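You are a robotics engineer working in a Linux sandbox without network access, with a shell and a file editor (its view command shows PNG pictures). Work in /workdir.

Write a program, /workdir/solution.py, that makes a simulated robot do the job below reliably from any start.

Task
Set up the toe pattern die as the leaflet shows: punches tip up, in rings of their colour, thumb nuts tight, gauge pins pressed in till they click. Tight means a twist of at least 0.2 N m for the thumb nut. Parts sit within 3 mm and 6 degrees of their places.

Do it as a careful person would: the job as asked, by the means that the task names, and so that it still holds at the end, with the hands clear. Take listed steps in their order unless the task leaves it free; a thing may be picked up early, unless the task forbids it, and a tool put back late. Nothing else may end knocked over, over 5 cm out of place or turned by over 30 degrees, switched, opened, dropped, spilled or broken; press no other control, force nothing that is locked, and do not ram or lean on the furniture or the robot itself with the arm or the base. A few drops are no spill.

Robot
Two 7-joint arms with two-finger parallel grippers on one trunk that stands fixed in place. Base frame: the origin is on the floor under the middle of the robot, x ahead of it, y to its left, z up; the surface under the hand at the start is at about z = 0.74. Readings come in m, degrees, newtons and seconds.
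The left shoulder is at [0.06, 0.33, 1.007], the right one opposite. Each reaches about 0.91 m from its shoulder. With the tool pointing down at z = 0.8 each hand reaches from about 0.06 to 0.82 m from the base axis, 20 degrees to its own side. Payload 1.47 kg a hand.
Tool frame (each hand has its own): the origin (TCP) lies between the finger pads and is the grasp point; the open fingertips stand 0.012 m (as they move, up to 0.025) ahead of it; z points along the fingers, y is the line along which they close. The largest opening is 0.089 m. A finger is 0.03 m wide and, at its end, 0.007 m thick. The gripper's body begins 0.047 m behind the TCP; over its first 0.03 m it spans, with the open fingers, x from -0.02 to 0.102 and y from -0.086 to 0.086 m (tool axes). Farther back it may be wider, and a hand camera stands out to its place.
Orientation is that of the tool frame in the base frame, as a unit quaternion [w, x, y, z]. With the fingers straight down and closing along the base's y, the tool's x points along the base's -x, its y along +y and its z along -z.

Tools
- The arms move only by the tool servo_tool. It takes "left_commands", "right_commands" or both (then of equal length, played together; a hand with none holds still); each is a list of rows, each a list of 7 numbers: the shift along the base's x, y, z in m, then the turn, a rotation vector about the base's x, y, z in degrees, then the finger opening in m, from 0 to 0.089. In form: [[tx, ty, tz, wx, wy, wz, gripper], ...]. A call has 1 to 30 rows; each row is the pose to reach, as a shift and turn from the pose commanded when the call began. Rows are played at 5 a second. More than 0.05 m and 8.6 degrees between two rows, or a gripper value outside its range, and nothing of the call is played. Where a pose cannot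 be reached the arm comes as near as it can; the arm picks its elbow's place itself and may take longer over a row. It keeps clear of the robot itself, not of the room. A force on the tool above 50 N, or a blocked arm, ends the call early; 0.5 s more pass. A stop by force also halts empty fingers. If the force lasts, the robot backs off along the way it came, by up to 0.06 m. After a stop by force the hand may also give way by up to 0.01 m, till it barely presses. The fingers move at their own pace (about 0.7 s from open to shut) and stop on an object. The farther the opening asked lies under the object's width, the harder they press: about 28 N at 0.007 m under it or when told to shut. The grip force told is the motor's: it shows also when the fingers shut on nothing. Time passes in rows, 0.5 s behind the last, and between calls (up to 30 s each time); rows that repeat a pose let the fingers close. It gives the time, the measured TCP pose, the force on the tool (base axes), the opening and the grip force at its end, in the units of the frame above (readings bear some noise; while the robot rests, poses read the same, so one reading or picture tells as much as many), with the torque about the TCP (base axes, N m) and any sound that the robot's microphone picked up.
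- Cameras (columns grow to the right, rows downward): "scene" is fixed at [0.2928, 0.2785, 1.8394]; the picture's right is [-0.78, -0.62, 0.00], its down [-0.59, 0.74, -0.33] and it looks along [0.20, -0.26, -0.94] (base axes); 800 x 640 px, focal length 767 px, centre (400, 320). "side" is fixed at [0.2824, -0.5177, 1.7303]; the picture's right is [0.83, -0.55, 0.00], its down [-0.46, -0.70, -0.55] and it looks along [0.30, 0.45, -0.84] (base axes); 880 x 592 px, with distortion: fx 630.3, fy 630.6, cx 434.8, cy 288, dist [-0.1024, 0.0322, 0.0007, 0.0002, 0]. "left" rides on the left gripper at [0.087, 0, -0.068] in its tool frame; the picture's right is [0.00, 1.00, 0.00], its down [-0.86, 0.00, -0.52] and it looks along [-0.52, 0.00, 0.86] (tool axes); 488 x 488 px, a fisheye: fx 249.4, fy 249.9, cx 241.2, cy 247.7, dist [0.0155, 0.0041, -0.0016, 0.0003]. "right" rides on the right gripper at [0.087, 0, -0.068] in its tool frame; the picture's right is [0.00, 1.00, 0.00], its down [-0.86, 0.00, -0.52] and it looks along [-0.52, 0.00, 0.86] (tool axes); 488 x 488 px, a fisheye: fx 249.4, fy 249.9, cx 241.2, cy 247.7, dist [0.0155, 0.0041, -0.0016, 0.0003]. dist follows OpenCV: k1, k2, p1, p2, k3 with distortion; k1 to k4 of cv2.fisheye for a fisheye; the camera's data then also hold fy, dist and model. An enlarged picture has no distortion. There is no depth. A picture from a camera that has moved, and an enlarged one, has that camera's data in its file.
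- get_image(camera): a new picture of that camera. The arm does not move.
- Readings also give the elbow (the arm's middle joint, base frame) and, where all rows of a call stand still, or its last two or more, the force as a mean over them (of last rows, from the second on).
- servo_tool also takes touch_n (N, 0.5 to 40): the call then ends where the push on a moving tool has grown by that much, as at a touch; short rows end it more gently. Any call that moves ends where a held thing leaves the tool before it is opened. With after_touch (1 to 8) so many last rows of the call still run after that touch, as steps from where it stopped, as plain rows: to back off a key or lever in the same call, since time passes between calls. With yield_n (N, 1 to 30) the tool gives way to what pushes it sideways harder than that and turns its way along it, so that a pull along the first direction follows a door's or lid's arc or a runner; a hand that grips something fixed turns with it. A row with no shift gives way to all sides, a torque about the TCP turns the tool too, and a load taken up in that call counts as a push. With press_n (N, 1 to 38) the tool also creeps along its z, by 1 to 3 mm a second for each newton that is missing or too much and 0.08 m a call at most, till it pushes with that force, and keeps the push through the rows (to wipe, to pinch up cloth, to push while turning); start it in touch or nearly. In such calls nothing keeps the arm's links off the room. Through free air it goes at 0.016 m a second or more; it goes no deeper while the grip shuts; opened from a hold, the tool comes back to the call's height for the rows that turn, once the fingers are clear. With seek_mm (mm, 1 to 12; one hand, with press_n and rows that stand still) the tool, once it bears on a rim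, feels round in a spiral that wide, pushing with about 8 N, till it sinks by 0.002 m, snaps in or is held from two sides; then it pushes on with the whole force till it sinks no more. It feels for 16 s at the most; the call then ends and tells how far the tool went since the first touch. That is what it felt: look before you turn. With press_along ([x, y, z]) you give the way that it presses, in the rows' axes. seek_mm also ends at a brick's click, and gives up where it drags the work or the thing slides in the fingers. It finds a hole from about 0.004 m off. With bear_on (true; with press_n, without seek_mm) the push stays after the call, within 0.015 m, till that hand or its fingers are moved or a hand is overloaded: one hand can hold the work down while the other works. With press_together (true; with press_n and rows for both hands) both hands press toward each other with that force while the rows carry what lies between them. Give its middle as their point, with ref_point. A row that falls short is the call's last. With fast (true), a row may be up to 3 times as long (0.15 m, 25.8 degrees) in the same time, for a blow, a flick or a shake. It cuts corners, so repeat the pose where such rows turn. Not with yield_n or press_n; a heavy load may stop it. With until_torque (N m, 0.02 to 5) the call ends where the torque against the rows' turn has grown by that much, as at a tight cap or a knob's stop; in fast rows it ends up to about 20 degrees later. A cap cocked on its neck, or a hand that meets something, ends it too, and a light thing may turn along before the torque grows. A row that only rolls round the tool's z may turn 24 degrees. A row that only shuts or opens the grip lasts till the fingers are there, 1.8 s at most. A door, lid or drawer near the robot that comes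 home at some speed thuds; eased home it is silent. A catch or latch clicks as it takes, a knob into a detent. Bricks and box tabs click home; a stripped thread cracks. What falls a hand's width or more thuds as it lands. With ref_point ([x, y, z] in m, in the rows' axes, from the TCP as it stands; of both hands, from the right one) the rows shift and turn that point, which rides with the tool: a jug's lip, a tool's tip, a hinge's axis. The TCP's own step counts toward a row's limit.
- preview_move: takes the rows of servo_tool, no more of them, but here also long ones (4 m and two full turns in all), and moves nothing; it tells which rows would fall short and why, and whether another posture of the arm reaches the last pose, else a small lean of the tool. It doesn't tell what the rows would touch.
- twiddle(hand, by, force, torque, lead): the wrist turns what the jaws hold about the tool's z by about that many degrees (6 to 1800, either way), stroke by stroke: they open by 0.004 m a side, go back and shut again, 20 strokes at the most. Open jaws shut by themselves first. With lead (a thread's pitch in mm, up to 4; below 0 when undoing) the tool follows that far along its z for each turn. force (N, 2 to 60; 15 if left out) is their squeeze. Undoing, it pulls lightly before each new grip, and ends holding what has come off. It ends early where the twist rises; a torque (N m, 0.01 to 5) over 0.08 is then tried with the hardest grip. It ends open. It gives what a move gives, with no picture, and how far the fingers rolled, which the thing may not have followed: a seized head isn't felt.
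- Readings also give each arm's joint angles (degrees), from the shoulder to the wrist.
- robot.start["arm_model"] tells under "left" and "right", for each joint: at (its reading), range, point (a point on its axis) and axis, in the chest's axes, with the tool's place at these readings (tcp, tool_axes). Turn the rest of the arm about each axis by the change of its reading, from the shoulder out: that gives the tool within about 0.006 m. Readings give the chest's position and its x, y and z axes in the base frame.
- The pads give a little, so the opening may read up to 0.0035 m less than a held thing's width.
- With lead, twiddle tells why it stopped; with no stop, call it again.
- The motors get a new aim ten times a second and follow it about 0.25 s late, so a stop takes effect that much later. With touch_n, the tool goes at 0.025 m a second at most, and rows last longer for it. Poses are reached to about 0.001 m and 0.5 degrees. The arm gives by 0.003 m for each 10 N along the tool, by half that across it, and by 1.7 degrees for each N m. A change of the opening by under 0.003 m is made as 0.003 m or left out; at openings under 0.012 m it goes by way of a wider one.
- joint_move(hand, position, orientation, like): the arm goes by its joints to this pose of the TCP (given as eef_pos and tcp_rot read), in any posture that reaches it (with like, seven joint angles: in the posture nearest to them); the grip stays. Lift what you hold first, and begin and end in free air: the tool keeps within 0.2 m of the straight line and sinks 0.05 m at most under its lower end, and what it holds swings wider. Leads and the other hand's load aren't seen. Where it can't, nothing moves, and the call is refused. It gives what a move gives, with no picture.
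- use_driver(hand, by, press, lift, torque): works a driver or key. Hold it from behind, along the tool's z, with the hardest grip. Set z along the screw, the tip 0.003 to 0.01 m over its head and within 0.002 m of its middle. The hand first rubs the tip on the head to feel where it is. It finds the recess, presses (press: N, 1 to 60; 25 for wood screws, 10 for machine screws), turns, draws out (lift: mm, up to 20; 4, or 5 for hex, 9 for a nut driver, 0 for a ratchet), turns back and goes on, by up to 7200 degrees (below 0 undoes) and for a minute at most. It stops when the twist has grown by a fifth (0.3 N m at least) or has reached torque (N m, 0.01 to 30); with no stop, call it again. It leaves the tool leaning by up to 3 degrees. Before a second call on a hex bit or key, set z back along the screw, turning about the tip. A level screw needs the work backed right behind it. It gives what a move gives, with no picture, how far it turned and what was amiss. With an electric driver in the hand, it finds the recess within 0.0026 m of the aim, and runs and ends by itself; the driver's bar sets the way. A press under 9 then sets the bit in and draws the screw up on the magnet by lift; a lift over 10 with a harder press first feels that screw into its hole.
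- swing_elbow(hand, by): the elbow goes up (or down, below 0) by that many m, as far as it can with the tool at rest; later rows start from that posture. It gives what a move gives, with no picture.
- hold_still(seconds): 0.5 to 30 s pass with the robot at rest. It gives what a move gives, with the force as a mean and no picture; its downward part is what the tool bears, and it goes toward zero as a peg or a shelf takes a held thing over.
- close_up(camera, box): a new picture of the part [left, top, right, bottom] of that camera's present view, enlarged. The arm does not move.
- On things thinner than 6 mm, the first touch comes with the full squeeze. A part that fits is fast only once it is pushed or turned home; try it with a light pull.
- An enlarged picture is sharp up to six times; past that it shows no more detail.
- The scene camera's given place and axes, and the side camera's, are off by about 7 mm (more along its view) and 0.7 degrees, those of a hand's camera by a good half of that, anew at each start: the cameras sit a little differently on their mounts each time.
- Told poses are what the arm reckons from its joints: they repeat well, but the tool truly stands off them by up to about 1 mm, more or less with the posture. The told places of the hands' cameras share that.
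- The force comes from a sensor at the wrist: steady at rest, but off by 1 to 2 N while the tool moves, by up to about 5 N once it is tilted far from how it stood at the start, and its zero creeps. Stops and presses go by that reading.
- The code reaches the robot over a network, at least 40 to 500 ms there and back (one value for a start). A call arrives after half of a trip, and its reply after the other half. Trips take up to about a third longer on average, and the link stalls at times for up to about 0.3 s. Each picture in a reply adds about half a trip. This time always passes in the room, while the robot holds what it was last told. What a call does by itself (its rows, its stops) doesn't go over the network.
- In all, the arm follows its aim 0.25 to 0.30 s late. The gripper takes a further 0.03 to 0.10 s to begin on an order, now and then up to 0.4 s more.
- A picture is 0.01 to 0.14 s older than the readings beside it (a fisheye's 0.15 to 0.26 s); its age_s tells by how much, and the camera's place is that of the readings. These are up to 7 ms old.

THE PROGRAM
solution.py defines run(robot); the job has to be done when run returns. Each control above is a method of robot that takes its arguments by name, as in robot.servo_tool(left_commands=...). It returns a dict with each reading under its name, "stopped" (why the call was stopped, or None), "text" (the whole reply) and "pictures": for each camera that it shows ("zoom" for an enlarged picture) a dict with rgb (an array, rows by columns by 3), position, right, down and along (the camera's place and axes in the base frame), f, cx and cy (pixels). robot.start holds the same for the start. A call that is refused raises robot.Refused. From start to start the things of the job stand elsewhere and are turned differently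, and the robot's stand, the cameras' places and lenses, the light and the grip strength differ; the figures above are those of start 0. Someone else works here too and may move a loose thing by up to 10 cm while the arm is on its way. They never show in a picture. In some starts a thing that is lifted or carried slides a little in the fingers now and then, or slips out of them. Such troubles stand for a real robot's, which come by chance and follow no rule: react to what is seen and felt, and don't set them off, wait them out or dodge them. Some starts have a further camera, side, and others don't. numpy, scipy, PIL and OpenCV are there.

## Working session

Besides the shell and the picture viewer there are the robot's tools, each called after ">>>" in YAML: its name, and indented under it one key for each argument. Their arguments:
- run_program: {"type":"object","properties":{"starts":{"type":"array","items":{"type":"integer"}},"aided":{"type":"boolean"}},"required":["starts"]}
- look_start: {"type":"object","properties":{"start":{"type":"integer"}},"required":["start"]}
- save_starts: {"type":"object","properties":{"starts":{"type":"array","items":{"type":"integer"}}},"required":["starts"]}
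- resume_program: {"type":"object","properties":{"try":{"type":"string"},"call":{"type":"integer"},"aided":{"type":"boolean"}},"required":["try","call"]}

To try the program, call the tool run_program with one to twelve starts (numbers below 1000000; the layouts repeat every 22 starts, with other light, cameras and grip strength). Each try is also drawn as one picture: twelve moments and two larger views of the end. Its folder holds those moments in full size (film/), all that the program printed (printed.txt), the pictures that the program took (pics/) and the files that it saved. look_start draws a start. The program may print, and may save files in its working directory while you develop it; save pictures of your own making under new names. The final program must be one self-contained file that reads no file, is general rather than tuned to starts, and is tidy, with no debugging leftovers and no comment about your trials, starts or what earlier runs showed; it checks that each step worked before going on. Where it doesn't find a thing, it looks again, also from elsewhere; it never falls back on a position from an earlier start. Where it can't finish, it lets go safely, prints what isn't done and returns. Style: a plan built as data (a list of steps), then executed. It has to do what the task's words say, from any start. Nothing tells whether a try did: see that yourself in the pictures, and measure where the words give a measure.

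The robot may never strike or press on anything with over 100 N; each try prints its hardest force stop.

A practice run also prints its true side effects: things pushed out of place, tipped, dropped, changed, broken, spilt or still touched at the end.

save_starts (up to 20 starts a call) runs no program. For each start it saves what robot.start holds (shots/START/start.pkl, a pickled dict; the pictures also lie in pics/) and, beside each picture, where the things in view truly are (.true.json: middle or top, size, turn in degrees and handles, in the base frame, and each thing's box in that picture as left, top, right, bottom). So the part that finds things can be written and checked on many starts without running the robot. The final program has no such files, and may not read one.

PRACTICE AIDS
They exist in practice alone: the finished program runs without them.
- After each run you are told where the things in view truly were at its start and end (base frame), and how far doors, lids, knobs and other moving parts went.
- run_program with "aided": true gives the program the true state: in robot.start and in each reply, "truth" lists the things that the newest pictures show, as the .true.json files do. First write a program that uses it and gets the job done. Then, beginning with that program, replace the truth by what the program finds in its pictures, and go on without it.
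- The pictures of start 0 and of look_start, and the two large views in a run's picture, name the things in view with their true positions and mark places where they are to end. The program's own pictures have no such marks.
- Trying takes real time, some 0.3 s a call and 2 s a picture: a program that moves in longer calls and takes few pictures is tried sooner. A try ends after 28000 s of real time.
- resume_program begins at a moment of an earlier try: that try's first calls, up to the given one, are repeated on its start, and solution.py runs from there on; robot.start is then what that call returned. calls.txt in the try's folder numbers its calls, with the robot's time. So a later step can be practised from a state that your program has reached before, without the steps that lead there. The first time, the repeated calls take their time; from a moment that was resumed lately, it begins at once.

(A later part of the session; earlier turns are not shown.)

```bash
cd /workdir && cat build.sh && wc -l src/*.py && cat src/p1_geometry.py src/p2_vision.py
```

```text
#!/bin/bash
# usage: build.sh [extra dev files...]
cd /workdir; for f in src/p[1-9]_*.py "$@"; do cat $f; done > solution.py; python3 -m pyflakes solution.py 2>/dev/null; python3 -c "import ast;ast.parse(open('solution.py').read())"
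   57 src/base0.py
    1 src/cfg.py
   80 src/dev.py
   71 src/devrun.py
  263 src/p1_geometry.py
  298 src/p2_vision.py
  251 src/p3_arm.py
  220 src/p4_bench.py
   83 src/p4_search.py
  146 src/p5_planner.py
  344 src/p6_job.py
   13 src/p7_main.py
   11 src/probe1.py
 1838 total
"""Sets up the toe pattern die as its leaflet shows.

Lengths are in millimetres and angles in degrees; poses are 4 x 4 matrices in the base frame.
Every thing has its origin in the middle of its underside, with z up.
"""
import re
from collections import namedtuple
from functools import lru_cache
from itertools import product

import cv2
import numpy as np
from scipy.optimize import least_squares
from scipy.spatial.transform import Rotation


# ---------------------------------------------------------------- poses

def rigid(rotation, position):
    pose = np.eye(4)
    pose[:3, :3], pose[:3, 3] = rotation, position
    return pose


def at(x=0.0, y=0.0, z=0.0, yaw=0.0):
    c, s = np.cos(np.radians(yaw)), np.sin(np.radians(yaw))
    return rigid([[c, -s, 0], [s, c, 0], [0, 0, 1]], (x, y, z))


def motion(step):
    """The pose made of a shift step[:3] and a rotation vector step[3:]."""
    return rigid(cv2.Rodrigues(np.radians(np.asarray(step[3:], float)))[0], step[:3])


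def inverse(pose):
    return rigid(pose[:3, :3].T, -pose[:3, :3].T @ pose[:3, 3])


def apply(pose, points):
    return np.asarray(points, float) @ pose[:3, :3].T + pose[:3, 3]


def shifted(pose, shift):
    return rigid(pose[:3, :3], pose[:3, 3] + shift)


def raised(pose, height):
    return shifted(pose, (0, 0, height))


def yaw_of(pose):
    """How far a thing is turned on the bench. Things that lie tilted are kept with their y axis level."""
    return np.degrees(np.arctan2(-pose[..., 0, 1], pose[..., 1, 1]))


def heading_of(tool):
    return wrapped(yaw_of(tool) + 180)


def tilt_of(pose):
    return np.degrees(np.arccos(np.clip(pose[..., 2, 2], -1, 1)))


def wrapped(angle):
    return (angle + 180) % 360 - 180


def apart(a, b):
    """The level distance between two poses."""
    return np.hypot(*(a[:2, 3] - b[:2, 3]))


UPRIGHT, LYING, FLIPPED = (motion((0, 0, 0, 0, tilt, 0)) for tilt in (0, 90, 180))


def tool_pose(position, heading, lean=0.0, roll=0.0):
    """Heading is the bearing of the hand's camera; lean swings the fingers toward that side."""
    return at(*position, heading) @ motion((0, 0, 0, 0, -lean, 0)) @ motion((0, 0, 0, 180 + roll, 0, 0))


def attitude_of(tool):
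    """Heading, lean and roll of a tool pose."""
    return Rotation.from_matrix(tool[:3, :3] * (1, -1, -1)).as_euler("ZYX", degrees=True) * (1, -1, 1)


# ---------------------------------------------------------------- shapes

def circle(x, y, z, radius, count=24):
    """Points and tangents of a level circle."""
    angle = (np.arange(count) + 0.5) * 2 * np.pi / count
    out = np.column_stack([np.cos(angle), np.sin(angle), np.zeros(count)])
    return (x, y, z) + radius * out, np.cross((0, 0, 1), out)


def line(start, end, count):
    along = np.subtract(end, start, dtype=float)
    return np.linspace(start, end, count), np.tile(along / np.linalg.norm(along), (count, 1))


def joined(curves):
    return np.vstack([c[0] for c in curves]), np.vstack([c[1] for c in curves])


def box_distance(points, low, high):
    outside = np.maximum(low - points, points - high)
    return np.linalg.norm(np.maximum(outside, 0), axis=-1) + np.minimum(outside.max(-1), 0)


class Slab:
    """A flat box, long along its y, with circles (x, y, radius) on its top. Dim sides merge with its shadow."""

    def __init__(self, width, length, height, circles=(), dim_sides=False):
        self.width, self.length, self.height, self.circles = width, length, height, circles
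        self.dim_sides = dim_sides
        self.low = np.array([-width / 2, -length / 2, 0])
        self.high = np.array([width / 2, length / 2, height])
        self.bearings = np.array(list(product(np.linspace(5 - width / 2, width / 2 - 5, 5),
                                              np.linspace(5 - length / 2, length / 2 - 5, 17), [0])))

    def outline(self, eye):
        """Points and tangents of the edges that show from eye."""
        curves = [circle(x, y, self.height, radius, 16) for x, y, radius in self.circles]
        for axis, side in product((0, 1), (-1, 1)):
            ends = np.zeros((2, 3))
            ends[:, axis] = side * self.high[axis]
            ends[:, 1 - axis] = 8 - self.high[1 - axis], self.high[1 - axis] - 8
            count, tall = 20 + int(self.high[1 - axis] / 5), self.height > 10
            side_shows = side * eye[axis] > self.high[axis] and not self.dim_sides
            if side_shows:
                curves.append(line(*ends, count // 4 if tall else count))
            if tall or not side_shows:
                curves.append(line(*(ends + (0, 0, self.height)), count))
        return joined(curves)

    def distance(self, points):
        return box_distance(points, self.low, self.high)


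class Turned:
    """A round thing with a profile of corners (z, radius) from its foot up, and circles (z, radius) on its ends."""

    def __init__(self, profile, circles):
        self.height, self.radius = np.max(profile, axis=0)
        self.corners, self.circles = np.array([(0, 0), *profile, (self.height, 0)], float), circles
        self.sides = np.diff(self.corners, axis=0)
        self.width = 2 * self.radius
        self.low = np.array([-self.radius, -self.radius, 0])
        self.high = np.array([self.radius, self.radius, self.height])
        along = np.linspace(2, self.height - 2, 12)
        self.bearings = np.array([(0, 0, 0), (0, 0, self.height), *zip(np.interp(along, *self.corners.T), 0 * along, along)])

    def outline(self, eye):
        """Points and tangents of the edges that show from eye."""
        away = max(np.hypot(eye[0], eye[1]), 1e-6)
        toward = np.array([eye[0], eye[1], 0]) / away
        across = np.cross((0, 0, 1), toward)
        curves = [circle(0, 0, z, radius, 32) for z, radius in self.circles
                  if (eye[2] > self.height if z else eye[2] < 0)]
        for (z, radius), below, above in zip(self.corners[1:], self.sides, self.sides[1:]):
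            points, tangents = circle(0, 0, z, radius, 32)
            out = away * (points @ toward) / radius - radius
            facing = [rise * out > flare * (eye[2] - z) for rise, flare in (below, above)]
            curves.append((points[facing[0] != facing[1]], tangents[facing[0] != facing[1]]))
            rise, flare = above
            k = (radius + (eye[2] - z) * flare / rise) / away if rise > 1.5 else 1
            for side in (-1, 1) if abs(k) < 1 else ():
                out = k * toward + side * np.sqrt(1 - k * k) * across
                curves.append(line(radius * out + (0, 0, z), (radius + flare) * out + (0, 0, z + rise), 3 + int(rise / 2)))
        points, tangents = joined(curves)
        way = eye - points
        way /= np.linalg.norm(way, axis=1, keepdims=True)
        shown = self.distance(points[:, None] + np.arange(1, 25)[:, None] * way[:, None]).min(1) > -0.4
        return points[shown], tangents[shown]

    def distance(self, points):
        away, z = np.hypot(points[..., 0], points[..., 1]), points[..., 2]
        offsets = np.stack([z, away], -1)[..., None, :] - self.corners[:-1]
        along = np.clip((offsets * self.sides).sum(-1) / (self.sides ** 2).sum(-1), 0, 1)
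        distance = np.linalg.norm(offsets - along[..., None] * self.sides, axis=-1).min(-1)
        return np.where(away < np.interp(z, *self.corners.T), -distance, distance)


class Stand:
    """The leaflet on its tent-shaped stand; the origin is the middle of its front foot."""

    low, high = np.array([0, -210, 0]), np.array([290, 210, 262])

    def outline(self, _):
        corners = [(0, -210, 0), (0, 210, 0), (145, 210, 262), (145, -210, 262)]
        return joined([line(corners[k - 1], corners[k], 50) for k in range(4)])

    def distance(self, points):
        x, y, z = points.T
        return np.maximum(0.875 * (abs(x - 145) - 145) + 0.484 * z, abs(y) - 210)


def punch_shape(tip):
    return Turned([(0, 3.3), (0.8, 4), (33, 4), (38, tip), (40, tip)], [(40, tip), (40, tip - 0.45)])


# ---------------------------------------------------------------- the parts and the plan

TABLE = 740.0
PITCH = 1.25
TWIST, TIGHT = 0.32, 0.22
STUDS = [(0, 82), (0, -82)]
GAUGE_HOLES = [(55, 45), (55, -45)]
RINGS = {"large punch": [(0, 0)],
         "medium punch": [(19, 0), (-19, 0), (0, 38), (0, -38)],
         "small punch": [(0, 57), (0, -57), (14, 20), (14, -20), (-14, 20), (-14, -20)]}
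PATTERN = [place for places in RINGS.values() for place in places]
SLOTS = list(product((-40, 0, 40), (-80, -40, 0, 40, 80)))
SLOT_FLOOR = 5.0
STUD_LINE = at(-7.5, 0, 20)

SHAPES = {
    "die": Slab(135, 250, 20, [(x - 7.5, y, 4.1) for x, y in GAUGE_HOLES]),
    "stud": Turned([(0, 5), (43, 5), (43, 4), (56, 4), (57, 3)], [(57, 3)]),
    "lug": Slab(28, 26, 12),
    "rack": Slab(240, 170, 6.5),
    "rail": Slab(240, 14, 20),
    "block": Slab(120, 200, 18, dim_sides=True),
    "leaflet": Stand(),
    "backing plate": Slab(56, 196, 4, [(x, y, 5.5) for x, y in STUDS]),
    "punch holder": Slab(56, 196, 18, [(x, y, 5.5) for x, y in STUDS]
                         + [(x, y, radius) for x, y in PATTERN for radius in (4.3, 7.35)]),
    "stripper plate": Slab(56, 196, 6, [(x, y, 5.5) for x, y in STUDS] + [(x, y, 4.8) for x, y in PATTERN]),
    "large punch": punch_shape(3.42),
    "medium punch": punch_shape(2.45),
    "small punch": punch_shape(1.5),
    "spring": Turned([(0, 10.5), (16, 10.5)], [(16, 10.5), (16, 5.6), (0, 10.5), (0, 5.6)]),
    "thumb nut": Turned([(0, 9), (7.8, 9), (7.8, 14.3), (15.8, 14.3), (18, 13.7)],
                        [(18, 13.7), (18, 4.3), (0, 9), (0, 4.3)]),
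    "gauge pin": Turned([(0, 3.7), (0.4, 4), (39.5, 4), (39.5, 7), (61, 7), (63, 5.5)], [(63, 5.5)]),
}
PLATES = {"stripper plate": "red", "backing plate": "dark", "punch holder": "light"}
STANDING_IN_BLOCK = (*RINGS, "gauge pin")
LYING_LOOSE = ("spring", "thumb nut")

# bite: how far below its top the fingertips take a part; guide: the thing that its place is measured from;
# the heights of its foot over the die: seat at the end, rest when let down, drop at most when let go,
# mouth where it starts to go in; push: the force with which it is pushed in before it is let go.
Handling = namedtuple("Handling", "bite guide seat rest drop mouth push", defaults=[0])
HANDLING = {
    "backing plate": Handling(8, "die", 0, 0, 9, 57),
    "punch holder": Handling(15, "die", 4, 4, 10, 57),
    **{kind: Handling(17, "punch holder", 4, 4, 15, 22) for kind in RINGS},
    "spring": Handling(12, "die", 22, 22, 38, 57),
    "stripper plate": Handling(11, "die", 38, 38, 40, 57),
    "thumb nut": Handling(11, "die", 44, 52, 52, 57),
    "gauge pin": Handling(18, "die", -12.5, -12.5, -5, 0, push=19),
}

Step = namedtuple("Step", "kind place finish", defaults=[None])
PLAN = [
    Step("backing plate", (0, 0)),
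    Step("punch holder", (0, 0)),
    *[Step(kind, place) for kind, places in RINGS.items() for place in places],
    *[Step("spring", place) for place in STUDS],
    Step("stripper plate", (0, 0)),
    *[Step("thumb nut", place, "screw_tight") for place in STUDS],
    *[Step("gauge pin", place, "press_home") for place in GAUGE_HOLES],
]

# ---------------------------------------------------------------- the hand's shape

def finger_length(gap):
    """How far the fingertips stand ahead of the TCP."""
    return np.interp(gap, (0, 8, 20, 40, 56, 70, 89), (24.4, 25.1, 25.5, 24.2, 22.2, 18.8, 12.4))


def hand_boxes(gap):
    """The gripper as boxes (low corner, high corner) in the tool frame; the last three are its camera and wrist."""
    tip, inner = finger_length(gap), gap / 2
    finger = [((-12, inner, tip - 3), (12, inner + 7, tip)),
              ((-15, inner, tip - 38), (15, inner + 7, tip - 3)),
              ((-6, inner + 7, tip - 38), (6, inner + 11, tip - 9)),
              ((-16, inner, tip - 52), (16, inner + 18, tip - 38)),
              ((-19, inner / 2, -77), (19, min(inner + 42, 86), tip - 52))]
    mirrored = [((a[0], -b[1], a[2]), (b[0], -a[1], b[2])) for a, b in finger]
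    rest = [((-21, -55, -77), (21, 55, -47)), ((-39, -55, -160), (39, 55, -77)),
            ((70, -17, -88), (104, 17, -50)), ((30, -10, -150), (100, 10, -88)),
            ((-48, -48, -300), (48, 48, -160))]
    return np.array(finger + mirrored + rest, float)


def box_points(low, high, spacing):
    """Points spread over a box's faces."""
    axes = [np.linspace(a, b, 2 + int((b - a) / spacing)) for a, b in zip(low, high)]
    grid = np.stack(np.meshgrid(*axes), -1).reshape(-1, 3)
    return grid[((grid == low) | (grid == high)).any(1)]


# ---------------------------------------------------------------- pictures

class View:
    """A picture with its camera. Screens are boxes (pose, low, high) that hide what lies behind them."""

    def __init__(self, picture, correction=np.eye(4), screens=()):
        self.picture, self.screens = picture, list(screens)
        self.rgb = picture["rgb"].astype(np.float32)
        u, _, v = np.linalg.svd(np.column_stack([picture[axis] for axis in ("right", "down", "along")]))
        self.told = rigid(u @ v, 1000 * np.asarray(picture["position"]))
        self.pose = self.told @ correction
        self.size = np.array(self.rgb.shape[1::-1])

    def pixels(self, local):
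        """Array coordinates of points given in the camera's frame."""
        lens = self.picture
        x, y, z = np.moveaxis(local, -1, 0)
        if lens.get("model") == "fisheye":
            r = np.hypot(x, y) + 1e-9
            angle = np.arctan2(r, z)
            scale = angle * np.polyval([*lens["dist"][::-1], 1], angle ** 2) / r
            u, v = x * scale, y * scale
        else:
            u, v = x / np.maximum(z, 1), y / np.maximum(z, 1)
            if "dist" in lens:
                k1, k2, p1, p2, k3 = lens["dist"]
                r2 = np.minimum(u * u + v * v, 1.5)
                scale = np.polyval([k3, k2, k1, 1], r2)
                u, v = (u * scale + 2 * p1 * u * v + p2 * (r2 + 2 * u * u),
                        v * scale + 2 * p2 * u * v + p1 * (r2 + 2 * v * v))
        return np.stack([u * lens["f"] + lens["cx"], v * lens.get("fy", lens["f"]) + lens["cy"]], -1) - 0.5

    def project(self, points):
        return self.pixels(apply(inverse(self.pose), points))

    def pixel_size(self, point):
        return np.linalg.norm(point - self.pose[:3, 3]) / self.picture["f"]

    def sees(self, points):
        pixels = self.project(points)
        seen = ((pixels > 3) & (pixels < self.size - 4)).all(-1)
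        if self.picture.get("model") == "fisheye":
            seen &= np.linalg.norm(pixels - self.size / 2, axis=-1) < self.size.min() / 2
        for pose, low, high in self.screens:
            eye = apply(inverse(pose), self.pose[:3, 3])
            way = apply(inverse(pose), points) - eye + 1e-9
            a, b = (low - eye) / way, (high - eye) / way
            enter, leave = np.minimum(a, b).max(-1), np.maximum(a, b).min(-1)
            seen &= ~((enter < leave) & (enter > 0) & (enter < 0.995))
        return seen

    def colours(self, points):
        return sample(self.rgb, self.project(points))

    def trace(self, points, tangents):
        """Where a curve lies in the picture, and its normals there."""
        pixels = self.project(points)
        along = self.project(points + 0.05 * tangents) - pixels
        along /= np.linalg.norm(along, axis=1, keepdims=True) + 1e-12
        return pixels, along[:, ::-1] * (-1, 1)

    def edges(self, pixels, normals, reach):
        """The offset of the strongest edge within reach along each normal; NaN where there is none."""
        steps = np.arange(-reach - 2.5, reach + 2.75, 0.5)
        across = pixels[:, None] + steps[:, None] * normals[:, None]
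        sideways = (normals[:, ::-1] * (-1, 1))[:, None]
        profile = sum(sample(self.rgb, across + k * sideways) for k in (-1, 0, 1)) / 3
        slope = np.linalg.norm(cv2.filter2D(profile, -1, np.array([[-1, -3, -4, 0, 4, 3, 1]]) / 13), axis=-1)
        row, peak = np.arange(len(pixels)), slope[:, 5:-5].argmax(1) + 5
        a, b, c = (slope[row, peak + k] for k in (-1, 0, 1))
        offset = steps[peak] + 0.25 * (a - c) / np.minimum(a - 2 * b + c, -1e-6)
        return np.where((b >= a) & (b >= c) & (b > 2.5), offset, np.nan)


def sample(image, pixels):
    flat = np.asarray(pixels, np.float32).reshape(-1, 2)
    grid = np.pad(flat, ((0, -len(flat) % 1024), (0, 0))).reshape(-1, 1024, 2)
    values = cv2.remap(image, grid, None, cv2.INTER_LINEAR, borderMode=cv2.BORDER_REPLICATE)
    return values.reshape(-1, *image.shape[2:])[:len(flat)].reshape(*pixels.shape[:-1], *image.shape[2:])


def shown_outline(view, shape, pose):
    """The part of a shape's outline that the view shows, in the shape's own frame."""
    points, tangents = shape.outline(apply(inverse(pose), view.pose[:3, 3]))
    seen = view.sees(apply(pose, points))
    return points[seen], tangents[seen]


def pivot(shape, pose):
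    """A level frame in the middle of a shape's top."""
    return at(*apply(pose, (0, 0, shape.high[2])), yaw_of(pose))


def nudged(shape, pose, step):
    """The pose of a shape moved by a step (as in motion) in the frame of its pivot."""
    return pivot(shape, pose) @ motion(step) @ inverse(pivot(shape, pose)) @ pose


def snap(views, shape, pose, spans):
    """Of a grid of steps within spans, the one that best lays the outline on edges, and its spacing in pixels."""
    top, pixel = pivot(shape, pose), views[0].pixel_size(pose[:3, 3])
    lever = np.radians(np.linalg.norm(shape.high))
    extent = np.array(spans, float) * (1, 1, 1, lever, lever, lever)
    spacing = 1.5 * pixel
    while np.prod(2 * np.ceil(extent / spacing) + 1) > 5000:
        spacing *= 1.15
    grid = np.array(list(product(*(np.linspace(-span, span, 2 * int(n) + 1)
                                   for span, n in zip(spans, np.ceil(extent / spacing))))))
    turns = Rotation.from_rotvec(grid[:, 3:], degrees=True).as_matrix().transpose(0, 2, 1)
    score, blur = -1e-9 * abs(grid).sum(1), max(1.0, 0.5 * spacing / pixel)
    for view in views:
        points, tangents = (a[::1 + len(a) // 200] for a in shown_outline(view, shape, pose))
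        if len(points) >= 12:
            pixels = view.project(apply(top, apply(inverse(top) @ pose, points) @ turns + grid[:, None, :3]))
            _, normals = view.trace(apply(pose, points), tangents @ pose[:3, :3].T)
            smooth = cv2.GaussianBlur(np.sqrt(view.rgb + 8), None, blur)
            slope = np.linalg.norm(sample(smooth, pixels + blur * normals) - sample(smooth, pixels - blur * normals), axis=-1)
            score += (slope / (slope + 0.8)).mean(1)
    return grid[score.argmax()], spacing / pixel


def misses(view, shape, guess, step, reach):
    """How far the view's edges lie off the outline at guess moved by step, and how the outline moves with the step."""
    pose = nudged(shape, guess, step)
    points, tangents = shown_outline(view, shape, pose)
    if len(points) < 12:
        return np.zeros((0, 7))
    pixels, normals = view.trace(apply(pose, points), tangents @ pose[:3, :3].T)
    slopes = [((view.project(apply(nudged(shape, guess, step + 0.01 * unit), points)) - pixels) * normals).sum(1) / 0.01
              for unit in np.eye(6)]
    return np.column_stack([np.nan_to_num(view.edges(pixels, normals, reach), nan=1e3), *slopes])


Fit = namedtuple("Fit", "pose support shown")


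def fit(views, shape, guess, doubts, *searches):
    """The pose near guess that lays the shape's outline on the edges in the views.

    Doubts are the likely errors of guess, and each search the spans within which the shape is first sought,
    both as steps. Support is the share of the outline in sight that lies on an edge, shown the count of its points.
    """
    step, spacing = np.zeros(6), 2.0
    for spans in searches:
        change, spacing = snap(views, shape, nudged(shape, guess, step), spans)
        step = step + change
    stiffness = (np.array(doubts, float) + 1e-3) ** -2
    pixel = views[0].pixel_size(guess[:3, 3])
    for reach in (max(3.0, 1.5 * spacing), max(2.0, 0.7 * spacing), 2.0, 1.5):
        rows = np.vstack([misses(view, shape, guess, step, reach) for view in views])
        if not len(rows):
            return Fit(guess, 0.0, 0)
        miss, slopes, change = rows[:, 0], rows[:, 1:], np.zeros(6)
        noise = len(rows) * (0.04 ** 2 + (0.012 / pixel) ** 2)
        for _ in range(10):
            weight = 1 / (1 + ((miss - slopes @ change) / max(0.35, reach / 5)) ** 2) / noise
            change = np.linalg.solve(slopes.T * weight @ slopes + np.diag(stiffness),
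                                     slopes.T * weight @ miss - stiffness * step)
        step = step + change
    return Fit(nudged(shape, guess, step), (abs(miss - slopes @ change) < 0.6 + 0.08 / pixel).mean(), len(rows))


def calibration(views, shape, guess):
    """How a hand's camera sits off its told place, and the pose of a slab on the bench that its views show.

    Also gives how many of the views bear them out.
    """
    corners = [(x, y, shape.height) for x in (-60, 60) for y in (-115, 0, 115)]
    likely = np.array([5, 5, 9, 0.6, 0.6, 0.6, 20, 20, 0.05, 0.1, 0.1, 1])

    def offsets(steps):
        points = apply(guess @ motion(steps[6:]), corners)
        return np.concatenate([(view.pixels(apply(inverse(view.told @ motion(steps[:6])), points)) - seen).ravel()
                               * 2 * support ** 6 for view, seen, support in sightings] + [steps / likely])

    steps = np.zeros(12)
    for span in (18, 6):
        sightings = []
        for view in views:
            view.pose = view.told @ motion(steps[:6])
            found = fit([view], shape, guess @ motion(steps[6:]), (10, 10, 5, 1, 1, 2),
                        (span, span, 0, 0, 0, 2), (span / 2, span / 2, span, 0, 0, 0))
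            sightings.append((view, view.project(apply(found.pose, corners)), found.support))
        steps = least_squares(offsets, steps).x
    return motion(steps[:6]), guess @ motion(steps[6:]), sum(support > 0.8 for _, _, support in sightings)


# ---------------------------------------------------------------- finding things on the bench

CELL = 2.0
BENCH = np.stack(np.meshgrid(np.arange(170, 1050, CELL), np.arange(-750, 700, CELL), indexing="ij"), -1)


def cell_of(points):
    """The rows and columns of the bench's cells under the points."""
    cells = np.clip(np.round((points[..., :2] - BENCH[0, 0]) / CELL), 0, np.array(BENCH.shape[:2]) - 1).astype(int)
    return cells[..., 0], cells[..., 1]


def ramp(value, low, high):
    return np.clip((value - low) / (high - low), 0, 1)


def hues(rgb):
    """How much each colour, given relative to the bench's grey, looks like each material."""
    r, g, b = np.moveaxis(rgb, -1, 0)
    total = r + g + b + 0.15
    warm, red, yellow = (r - b) / total, (r - g) / total, (np.minimum(r, g) - b) / total
    plain = 1 - ramp(rgb.max(-1) - rgb.min(-1), 0.15, 0.3)
    return {"blue": ramp(-warm, 0.08, 0.16) * ramp(total, 0.9, 1.3),
            "red": ramp(red, 0.2, 0.3) * (1 - ramp(yellow, 0.08, 0.14)),
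            "wood": ramp(warm, 0.06, 0.12) * (1 - ramp(red, 0.2, 0.3)) * (1 - ramp(yellow, 0.16, 0.22)),
            "yellow": ramp(yellow, 0.13, 0.2) * ramp(red, -0.05, 0.0),
            "green": ramp(-red, 0.1, 0.2) * ramp(g - b, 0.0, 0.1),
            "dark": (1 - ramp(total, 1.6, 2.4)) * plain,
            "light": ramp(total, 1.5, 4.5) * plain}


class TopView:
    """Whole pictures laid together onto the level plane at height z."""

    def __init__(self, views, z):
        points = np.dstack([BENCH, np.full(BENCH.shape[:2], z)])
        layers, weights = [], []
        for view in views:
            seen = view.sees(points[::2, ::2]).repeat(2, 0).repeat(2, 1)[:len(points), :points.shape[1]]
            rgb = view.colours(points)
            middle = seen & (BENCH[..., 0] < 750) & (abs(BENCH[..., 1]) < 500)
            layers.append(hues(rgb / (np.median(rgb[middle], axis=0) + 1) if middle.any() else rgb))
            weights.append(seen * (500 / np.linalg.norm(points - view.pose[:3, 3], axis=-1)) ** 6)
        total = sum(weights)
        self.hue = {name: sum(layer[name] * weight for layer, weight in zip(layers, weights)) / (total + 1e-9)
                    for name in layers[0]}
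        self.hue["light"][total == 0] = 0.5

    def slabs(self, shape, hue, z, allowed):
        """The likeliest poses for a slab of that hue whose middle lies in the allowed cells."""
        half = int((np.hypot(shape.width, shape.length) / 2 + 12) / CELL)
        cells = np.dstack([*np.mgrid[-half:half + 1, -half:half + 1] * CELL, np.zeros((2 * half + 1,) * 2)])
        yaws, scores = range(-90, 90, 5), []
        for yaw in yaws:
            local = apply(at(yaw=-yaw), cells)
            out = (abs(local[..., :2]) - shape.high[:2]).max(-1)
            holes = np.zeros(out.shape, bool)
            for x, y, radius in shape.circles:
                holes |= np.hypot(local[..., 0] - x, local[..., 1] - y) < min(radius, 5.5)
            face, around = (out < 0) & ~holes, (out > 2) & (out < 12)
            kernel = face / face.sum() - around / around.sum()
            if hue == "light":
                kernel = 0.5 * kernel + 2 * (face / face.sum() - holes / holes.sum())
            scores.append(cv2.filter2D(self.hue[hue].astype(np.float32), -1, kernel.astype(np.float32)))
        score, turn = np.max(scores, 0) * allowed, np.argmax(scores, 0)
        poses = []
        while len(poses) < 3 and score.max() > 0.25:
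            cell = np.unravel_index(score.argmax(), score.shape)
            poses.append(at(*BENCH[cell], z, yaws[turn[cell]]))
            score[np.linalg.norm(BENCH - BENCH[cell], axis=-1) < 30] = 0
        return poses

    def spots(self, hue, allowed):
        """The middles (x, y) of the small patches of that hue, the largest first."""
        mask = cv2.morphologyEx((self.hue[hue] > 0.4).astype(np.uint8), cv2.MORPH_CLOSE, np.ones((3, 3)))
        _, _, stats, middles = cv2.connectedComponentsWithStats(mask)
        found = [(area, BENCH[int(row + 0.5), int(column + 0.5)])
                 for (_, _, width, height, area), (column, row) in zip(stats[1:], middles[1:])
                 if area * CELL ** 2 > 60 and max(width, height) * CELL < 75 and allowed[int(row), int(column)]]
        return [place for _, place in sorted(found, key=lambda item: -item[0])]
```

```bash
cd /workdir && cat src/p3_arm.py src/p4_bench.py
```

```text
# ---------------------------------------------------------------- the arms

class Setback(Exception):
    """Something went wrong that a new attempt may mend."""


def pose_of(aim):
    return tool_pose(aim[:3], *aim[3:])


class Linkage:
    """An arm's joints, to foresee where its elbow goes: the arm follows a path with the least joint motion."""

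    def __init__(self, start, side):
        model = start["arm_model"][side]
        self.chest = rigid(np.transpose(start["chest axes"]), 1000 * np.array(start["chest position"]))
        self.points, self.rest = 1000 * np.array(model["point"]), np.array(model["at"])
        self.axes = np.array(model["axis"]) / np.linalg.norm(model["axis"], axis=1, keepdims=True)
        self.tool = rigid(np.transpose(model["tool_axes"]), 1000 * np.array(model["tcp"]))

    def place(self, joints):
        """The joints' points and axes, and the tool's pose."""
        link, points, axes = self.chest, [], []
        for point, axis, angle in zip(self.points, self.axes, joints - self.rest):
            points.append(apply(link, point))
            axes.append(link[:3, :3] @ axis)
            link = link @ at(*point) @ motion(np.r_[0, 0, 0, axis * angle]) @ at(*-point)
        return np.array(points), np.array(axes), link @ self.tool

    def follow(self, joints, goal, swing=0.0):
        """The joints with the tool brought to a nearby goal, and the elbow swung round by about swing."""
        for turn in (swing, 0):
            points, axes, tool = self.place(joints)
            slopes = np.hstack([np.cross(axes, tool[:3, 3] - points) / 300, axes]).T
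            error = np.r_[(goal[:3, 3] - tool[:3, 3]) / 300, cv2.Rodrigues(goal[:3, :3] @ tool[:3, :3].T)[0].ravel()]
            step = slopes.T @ np.linalg.solve(slopes @ slopes.T + 1e-4 * np.eye(6), error)
            free = np.linalg.svd(slopes)[2][-1]
            joints = joints + np.degrees(step) + turn * np.sign(np.linalg.det([*slopes, free])) * free
        return joints

    def swings(self, joints, pose):
        """Ways to other postures that hold the tool at the pose, each as a list of postures a short swing apart."""
        for swing in (-12, 12):
            way = [joints]
            for _ in range(7):
                way.append(self.follow(self.follow(way[-1], pose, swing), pose, swing))
                if (abs(way[-1]) > 170).any():
                    break
                yield way[1:]

    def excess(self, joints, poses, wall):
        """How far, on the way through the poses, the elbow's housing passes the wall or a joint its easy range."""
        worst = -np.inf
        for pose in poses:
            joints = self.follow(joints, pose)
            points, axes, _ = self.place(joints)
            worst = max(worst, points[3, 1] + 65 * abs(axes[3, 1]) + 62 - wall, *(abs(joints[[0, 2]]) - 80) / 2)
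        return worst


class Arm:
    """One arm with its gripper and camera. Its aim is the commanded (x, y, z, heading, lean, roll)."""

    def __init__(self, robot, side):
        self.robot, self.side = robot, side
        self.outward = 1 if side == "left" else -1
        self.shoulder = np.array([60, 330 * self.outward, 1007])
        self.linkage = Linkage(robot.start, side)
        self.heard = ""
        self.read(robot.start)
        self.take_aim()
        self.opening = self.gap
        self.lens = robot.start["pictures"][side]
        self.mount = inverse(self.pose) @ View(self.lens).told
        self.correction = np.eye(4)
        self.load, self.hold = None, None

    def read(self, reply):
        w, x, y, z = reply[self.side + "_tcp_rot"]
        self.pose = rigid(Rotation.from_quat([x, y, z, w]).as_matrix(), 1000 * np.array(reply[self.side + "_eef_pos"]))
        self.gap = 1000 * reply[self.side + "_finger_gap"]
        self.joints = np.array(reply[self.side + "_joint angles"])
        self.force = np.array(reply[self.side + "_wrist_force"])
        self.stopped = reply.get("stopped") or ("out of reach" if "out of reach" in reply.get("text", "") else "")
        self.heard += str(reply.get("heard") or "")

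    # ---- where it can go

    @property
    def aimed(self):
        return pose_of(self.aim)

    def take_aim(self):
        """Takes the measured pose for the commanded one, till readings at rest in free air tell better."""
        self.aim = self.coordinates(self.pose, self.bearing(self.pose) + self.outward * self.joints[6])
        self.readings = 0

    def bearing(self, pose):
        return np.degrees(np.arctan2(pose[..., 1, 3] - self.shoulder[1], pose[..., 0, 3] - self.shoulder[0]))

    def coordinates(self, tool, near=None):
        """A tool pose as an aim, with the heading wound so that the wrist stays within its range."""
        near = self.bearing(tool) if near is None else near
        heading, lean, roll = attitude_of(tool)
        return np.r_[tool[:3, 3], near + wrapped(heading - near), lean, roll]

    def winding(self, tool):
        return abs(wrapped(heading_of(tool) - self.bearing(tool)))

    def spare_reach(self, tool, lift=0.0):
        axis = tool[..., :3, 2]
        wrist = tool[..., :3, 3] + (0, 0, lift) - 246.8 * axis - self.shoulder
        along = (wrist * axis).sum(-1)
        return 641 - np.hypot(along, np.linalg.norm(np.cross(wrist, axis), axis=-1) - 76)

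    def drawn_in(self, tool):
        """The tool pose, brought toward the shoulder till it is well within reach."""
        inward = np.r_[self.shoulder[:2] - tool[:2, 3], 0]
        for share in np.arange(0, 0.5, 0.004):
            if self.spare_reach(shifted(tool, share * inward)) > 2:
                break
        return shifted(tool, share * inward)

    def course(self, poses, stride):
        """Aims at most stride apart that lead from the present aim through the poses."""
        aims = [self.aim]
        for pose in poses:
            goal = self.coordinates(pose)
            change = goal - aims[-1]
            count = max(np.linalg.norm(change[:3]) / stride, abs(change[3:]).sum() / 8, 1)
            aims += list(np.linspace(aims[-1], goal, int(np.ceil(count - 1e-6)) + 1)[1:])
        return aims[1:]

    def route(self, poses, stride):
        """The poses of a course, kept within reach."""
        return [self.drawn_in(pose_of(aim)) for aim in self.course(poses, stride)]

    # ---- moving

    def play(self, aims, **options):
        """Runs through the aims in one call. Tells whether it got there; only what options ask for may stop it."""
        start, back = self.aim, self.aimed[:3, :3].T
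        rows = [[*(aim[:3] - start[:3]) / 1000,
                 *Rotation.from_matrix(pose_of(aim)[:3, :3] @ back).as_rotvec(degrees=True),
                 min(self.opening, 89) / 1000] for aim in aims]
        self.read(self.robot.servo_tool(**{self.side + "_commands": np.array(rows).tolist()}, **options))
        self.aim, way = aims[-1], aims[-1] - start
        touched = "touch_n" in options and "as was asked" in self.stopped
        if touched:
            self.aim = start + way * ((self.pose[:3, 3] - start[:3]) @ way[:3]) / (way[:3] @ way[:3] + 1e-9)
        elif self.stopped:
            self.take_aim()
        if self.load and self.gap < self.load.shape.width - 5:
            kind, self.load = self.load.kind, None
            raise Setback(f"the {kind} slipped out of the fingers")
        if self.stopped and not touched:
            raise Setback(f"the {self.side} arm was stopped: {self.stopped}")
        return not touched

    def move(self, *poses, opening=None, stride=40, rest=2):
        """Goes through the poses in free air."""
        self.opening = self.opening if opening is None else opening
        aims = self.course(poses, stride)
        aims += aims[-1:] * rest
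        while aims:
            count = 30 if np.ptp([aim[3] for aim in [self.aim] + aims[:30]]) < 140 else 20
            self.play(aims[:count])
            aims = aims[count:]
        if rest:
            error = self.coordinates(self.pose, self.aim[3]) - self.aim
            if self.readings and np.linalg.norm(error[:3]) > 6:
                self.take_aim()
                raise Setback(f"the {self.side} arm fell short of its aim")
            self.readings += 1
            self.aim = self.aim + error / min(self.readings, 6)

    def feel(self, pose, force, stride=2.5):
        """Goes straight to the pose, or till it touches with that force. Tells whether it got there."""
        aims = self.course([pose], max(stride, np.linalg.norm(pose[:3, 3] - self.aim[:3]) / 28))
        return self.play(aims + aims[-1:], touch_n=force)

    def push(self, point, goal, force):
        """Pushes a point (in the tool's frame) down to the goal, with that force at most. Tells whether it clicked.

        The arm yields sideways under load, so each step steers back.
        """
        self.heard, unloaded = "", self.force[2]
        for _ in range(45):
            x, y, z = goal - apply(self.pose, point)
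            if self.heard or z > 0 or self.force[2] - unloaded > force:
                break
            self.play([self.aim + (x, y, -2, 0, 0, 0)] * 2)
        clicked = "snap" in self.heard or "click" in self.heard
        self.move(self.pose, rest=0)
        return clicked

    def grip(self, opening):
        self.opening = opening
        self.play([self.aim] * 3)

    def screw(self, degrees, torque):
        """Turns a nut by strokes. Gives the twist at which that ended: the torque, what the grip bore, or none."""
        self.read(self.robot.twiddle(hand=self.side, by=degrees, torque=torque, lead=np.copysign(PITCH, degrees).item()))
        self.take_aim()
        self.opening = self.gap
        borne = re.search(r"at about ([\d.]+) N m", self.stopped)
        return torque if "rose to the torque" in self.stopped else float(borne[1]) if borne else 0.0

    def take_posture(self, pose, joints):
        x, y, z, w = Rotation.from_matrix(pose[:3, :3]).as_quat().tolist()
        self.read(self.robot.joint_move(hand=self.side, position=(pose[:3, 3] / 1000).tolist(),
                                        orientation=[w, x, y, z], like=joints.tolist()))
        self.aim = self.coordinates(pose, self.aim[3])

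    def mind_posture(self, route, wall):
        """Swings the elbow first where the route would wind the arm up or take it to the wall."""
        excess, here = self.linkage.excess(self.joints, route, wall), self.aimed
        if excess < 0:
            return
        rated = [(self.linkage.excess(way[-1], route, wall) + len(way), way) for way in self.linkage.swings(self.joints, here)]
        for joints in min([(excess - 3, [])] + rated, key=lambda pair: pair[0])[1]:
            self.take_posture(here, joints)

    def unlock_elbow(self):
        """Bends an elbow that has come straight, which moves of the tool alone cannot do."""
        if self.joints[3] < 20:
            self.take_posture(self.drawn_in(raised(self.pose, 40)), self.joints + (0, -20, 0, 45, 0, -20, 0))

    # ---- looking

    @property
    def eye(self):
        return self.pose @ self.mount @ self.correction

    def screens(self):
        return [(self.pose, low - 0.5, high + 0.5) for low, high in hand_boxes(self.gap)[:-3]]

    def look(self):
        """A whole picture from the hand's camera."""
        return View(self.robot.get_image(camera=self.side)["pictures"][self.side], self.correction, self.screens())

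    def zoom(self, shape, pose, margin):
        """An enlarged picture of where a shape at that pose would show."""
        corners = apply(pose, box_points(shape.low - margin, shape.high + margin, 40))
        whole = View(self.lens)
        pixels = whole.pixels(apply(inverse(self.eye), corners))
        low, high = np.clip(pixels.min(0), 30, whole.size - 70), np.clip(pixels.max(0), 70, whole.size - 30)
        grow = np.maximum(40 - (high - low), 0) / 2
        reply = self.robot.close_up(camera=self.side, box=[int(v) for v in (*(low - grow), *(high + grow))])
        return View(reply["pictures"]["zoom"], self.correction, self.screens())

# ---------------------------------------------------------------- what is on the bench

class Thing:
    """A thing on the bench. Doubt is how far its pose may be off; step is the one for which it was set in place."""

    def __init__(self, kind, pose, doubt=0.0):
        self.kind, self.pose, self.doubt = kind, pose, doubt
        self.step, self.clicked = None, False

    @property
    def shape(self):
        return SHAPES[self.kind]


@lru_cache(maxsize=None)
def hand_points(gap):
    """Points on the gripper, and the berth that each is given."""
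    points = np.vstack([box_points(low, high, 3 if high[2] > -5 else 12) for low, high in hand_boxes(gap)])
    return points, 6 * ramp(-points[:, 2], 0, 50)


@lru_cache(maxsize=None)
def surface_points(kind):
    shape = SHAPES[kind]
    if isinstance(shape, Slab):
        return box_points(shape.low, shape.high, 1.4)
    return np.vstack([circle(0, 0, z, radius, 64)[0] for start, end in zip(shape.corners, shape.corners[1:])
                      for z, radius in np.linspace(start, end, 2 + int(np.linalg.norm(end - start)))])


def levelled(pose, z):
    return at(*pose[:2, 3], z, yaw_of(pose))


class Bench:
    """The things as they were last seen, and the looks that find them. The bench's bounds count from the die."""

    LEFT_WALL, RIGHT_END, BACK_WALL = 595, -600, 355

    def __init__(self):
        self.things, self.holes = [], set()

    def all(self, *kinds):
        return [thing for thing in self.things if thing.kind in kinds]

    def one(self, kind):
        return next(iter(self.all(kind)), None)

    def loose(self, *kinds):
        return [thing for thing in self.all(*kinds) if not thing.step]

    def lacks(self, *kinds):
        return any(len(self.all(kind)) < max(1, sum(step.kind == kind for step in PLAN)) for kind in kinds)

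    def forget(self, things):
        self.things = [thing for thing in self.things if thing not in things]

    def middle(self):
        """The die's place (x, y); till it is found, the rightmost place that it may have."""
        return self.one("die").pose[:2, 3] if self.one("die") else np.array([640, -120])

    def lies_on(self, thing, kind):
        under = self.one(kind)
        return bool(under) and (abs(apply(inverse(under.pose), thing.pose[:3, 3])[:2]) < under.shape.high[:2]).all()

    # ---- room

    def relief(self):
        """The height of the bench, with all on it but the leaflet, in each cell."""
        heights = np.full(BENCH.shape[:2], TABLE, np.float32)
        for thing in self.things:
            if thing.kind != "leaflet":
                points = apply(thing.pose, surface_points(thing.kind))
                np.maximum.at(heights, cell_of(points), points[:, 2])
        return heights

    def room(self, points, berth, skip):
        """The least room round the points, as far as it is under 40."""
        least = 40.0
        for thing in self.things:
            near = points[:, 2] < thing.pose[2, 3] + np.linalg.norm(thing.shape.high * abs(thing.pose[2, :3]), 1) + least
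            if thing not in skip and near.any():
                local = apply(inverse(thing.pose), points[near])
                close = box_distance(local, thing.shape.low, thing.shape.high) - berth[near] < least + thing.doubt
                if close.any():
                    least = min(least, (thing.shape.distance(local[close]) - berth[near][close]).min() - thing.doubt)
        return least

    def clearance(self, tool, gap, skip=()):
        """The least room round the gripper."""
        points, berth = hand_points(round(gap))
        points = apply(tool, points)
        walls = self.middle() + (self.BACK_WALL, self.LEFT_WALL) - points[:, :2].max(0)
        return min(*walls, (points[:, 2] - TABLE - berth).min(), self.room(points, berth, skip))

    # ---- looking

    def screened(self, view, thing):
        """The view, told of the other things that may hide this one."""
        others = [(other.pose, other.shape.low, other.shape.high) for other in self.things
                  if other is not thing and other.kind not in ("leaflet", "lug")]
        return View(view.picture, inverse(view.told) @ view.pose, view.screens + others)

    def close_view(self, arm, thing, margin):
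        return self.screened(arm.zoom(thing.shape, thing.pose, margin), thing)

    def measure(self, arm, thing, doubts, *searches):
        return fit([self.close_view(arm, thing, 6 + max(searches[0][:3]))], thing.shape, thing.pose, doubts, *searches)

    def free_cells(self, *kinds):
        """The cells of the top view that lie on the bench, in front of the leaflet and off things of these kinds."""
        x, y = np.moveaxis(BENCH - self.middle(), -1, 0)
        free = (y < self.LEFT_WALL) & (y > self.RIGHT_END) & (x < self.BACK_WALL)
        for thing in self.all("leaflet", *kinds):
            local = apply(inverse(thing.pose), np.dstack([BENCH, np.full(x.shape, TABLE)]))[..., :2]
            free &= ~((local > thing.shape.low[:2]) & (local < thing.shape.high[:2])).all(-1)
        return free

    def find_slab(self, kind, hue, heights, views, allowed):
        """Adds the likeliest slab of that kind and hue, lying at one of the heights."""
        shape, fits = SHAPES[kind], []
        for z in heights:
            for guess in TopView(views, z + shape.height).slabs(shape, hue, z, allowed):
                found = fit([nearest_view(views, guess)], shape, guess, (10, 10, 1, 0.3, 0.3, 5), (10, 10, 0, 0, 0, 5))
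                fits.append((found.support, levelled(found.pose, z)))
        support, pose = max(fits, key=lambda pair: pair[0], default=(0, None))
        if support > 0.35:
            self.things.append(Thing(kind, pose, 2))

    def find_leaflet(self, views):
        fits = [fit([view], SHAPES["leaflet"], self.one("die").pose @ at(145), (30, 30, 1, 0.5, 1, 6),
                    (55, 70, 0, 0, 0, 12)) for view in views]
        best = max(fits, key=lambda found: found.support * found.shown)
        if best.support > 0.5:
            self.forget(self.all("leaflet"))
            self.things.append(Thing("leaflet", levelled(best.pose, TABLE), 6))

    def find_plates(self, views):
        for kind, hue in PLATES.items():
            if not self.one(kind):
                self.find_slab(kind, hue, (TABLE + 20, TABLE), views, self.free_cells("die", "block"))
        if self.one("backing plate") and not self.one("rack"):
            rack = levelled(self.one("backing plate").pose, TABLE)
            self.things += [Thing("rack", rack), Thing("rail", rack @ at(0, 67)), Thing("rail", rack @ at(0, -67))]

    def find_rings(self, arms, views):
        """Finds the springs and nuts from where the hands are."""
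        allowed, spots = self.free_cells("block", "punch holder", *LYING_LOOSE), []
        for view in views:
            spots += [spot for spot in TopView([view], TABLE + 12).spots("yellow", allowed)
                      if all(np.linalg.norm(spot - other) > 15 for other in spots)]
        for spot in spots:
            guess = at(*spot, TABLE)
            arm = arms[views.index(nearest_view(views, guess))]
            view = self.screened(arm.zoom(SHAPES["thumb nut"], guess, 14), None)
            fits = {kind: fit([view], SHAPES[kind], guess, (10, 10, 0.5, 0.3, 0.3, 0), (14, 14, 0, 0, 0, 0))
                    for kind in LYING_LOOSE}
            kind = max(fits, key=lambda kind: fits[kind].support)
            if fits[kind].support > 0.5 and all(apart(other.pose, fits[kind].pose) > 15
                                                for other in self.all(*LYING_LOOSE)):
                self.things.append(Thing(kind, levelled(fits[kind].pose, TABLE), 1.5))

    def follow_block(self, arm):
        """Measures the block anew and moves what stands in it along. Gives the picture."""
        block = self.one("block")
        view = arm.zoom(Slab(120, 200, 65), block.pose, 8)
        found = fit([view], block.shape, block.pose, (5, 5, 0.5, 0.2, 0.2, 3), (8, 8, 0, 0, 0, 3))
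        if found.support < 0.5:
            raise Setback("the block is not where it was")
        change = levelled(found.pose, found.pose[2, 3]) @ inverse(block.pose)
        for thing in [thing for thing in self.things if self.lies_on(thing, "block")]:
            thing.pose, thing.doubt = change @ thing.pose, 0.5
        return view

    def stock_block(self, arm):
        """Tells what stands in each hole of the block, from where the hand is."""
        view, block = self.follow_block(arm), self.one("block")
        wood = np.median(view.colours(apply(block.pose, [(x + 12, y + 14, 18) for x, y in SLOTS])), axis=0)
        screened, sightings = self.screened(view, None), []
        for x, y in SLOTS:
            foot = block.pose @ at(x, y, SLOT_FLOOR)
            head, body = (np.median(view.colours(apply(foot, line((0, 0, low), (0, 0, high), 9)[0])), axis=0) / wood
                          for low, high in ((48, 58), (22, 32)))
            if head[1] > 1.8 * head[0]:
                kind = "gauge pin"
            elif body.max() < 0.3:
                kind = "medium punch"
            elif body[2] < 0.45 * body[0]:
                kind = "large punch"
            else:
                kind = "small punch"
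            found = fit([screened], SHAPES[kind], foot, (1, 1, 0.3, 1, 1, 0), (1.5, 1.5, 0, 0, 0, 0))
            sightings.append((found.support, Thing(kind, foot, 0.5)))
        for support, thing in sorted(sightings, key=lambda pair: -pair[0]):
            if support > 0.55 or support > 0.4 and self.lacks(thing.kind):
                self.things.append(thing)

    def sockets(self, kind):
        """The poses in free holes or on studs into which a part of that kind may have fallen."""
        die, block = self.one("die").pose @ STUD_LINE, self.one("block")
        poses = [die @ at(*step.place, HANDLING[kind].drop if kind == "gauge pin" else HANDLING[kind].rest)
                 for step in PLAN if step.kind == kind or kind in RINGS and step.kind in RINGS]
        if kind in STANDING_IN_BLOCK and block:
            poses += [block.pose @ at(*slot, SLOT_FLOOR) for slot in SLOTS]
        return [pose for pose in poses if all(apart(pose, other.pose) > 6 for other in self.all(kind, *STANDING_IN_BLOCK))]

    def fallen(self, kind, views, place):
        shape, relief = SHAPES[kind], self.relief()
        if kind in PLATES:
            relief = cv2.dilate(relief, np.ones((5, 5)))
        guesses = [pose for way in ways_to_rest(kind) for pose in likely_poses(shape, way, views, place, relief)]
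        guesses += [pose for pose in self.sockets(kind) if apart(pose, at(*place)) < SEARCH]
        views = [self.screened(view, None) for view in views]
        return sorted((sighting(shape, views, guess) for guess in guesses), key=lambda found: -found.support)


def nearest_view(views, pose):
    return min(views, key=lambda view: apart(view.pose, pose) - 300 * view.sees(pose[None, :3, 3])[0])
```

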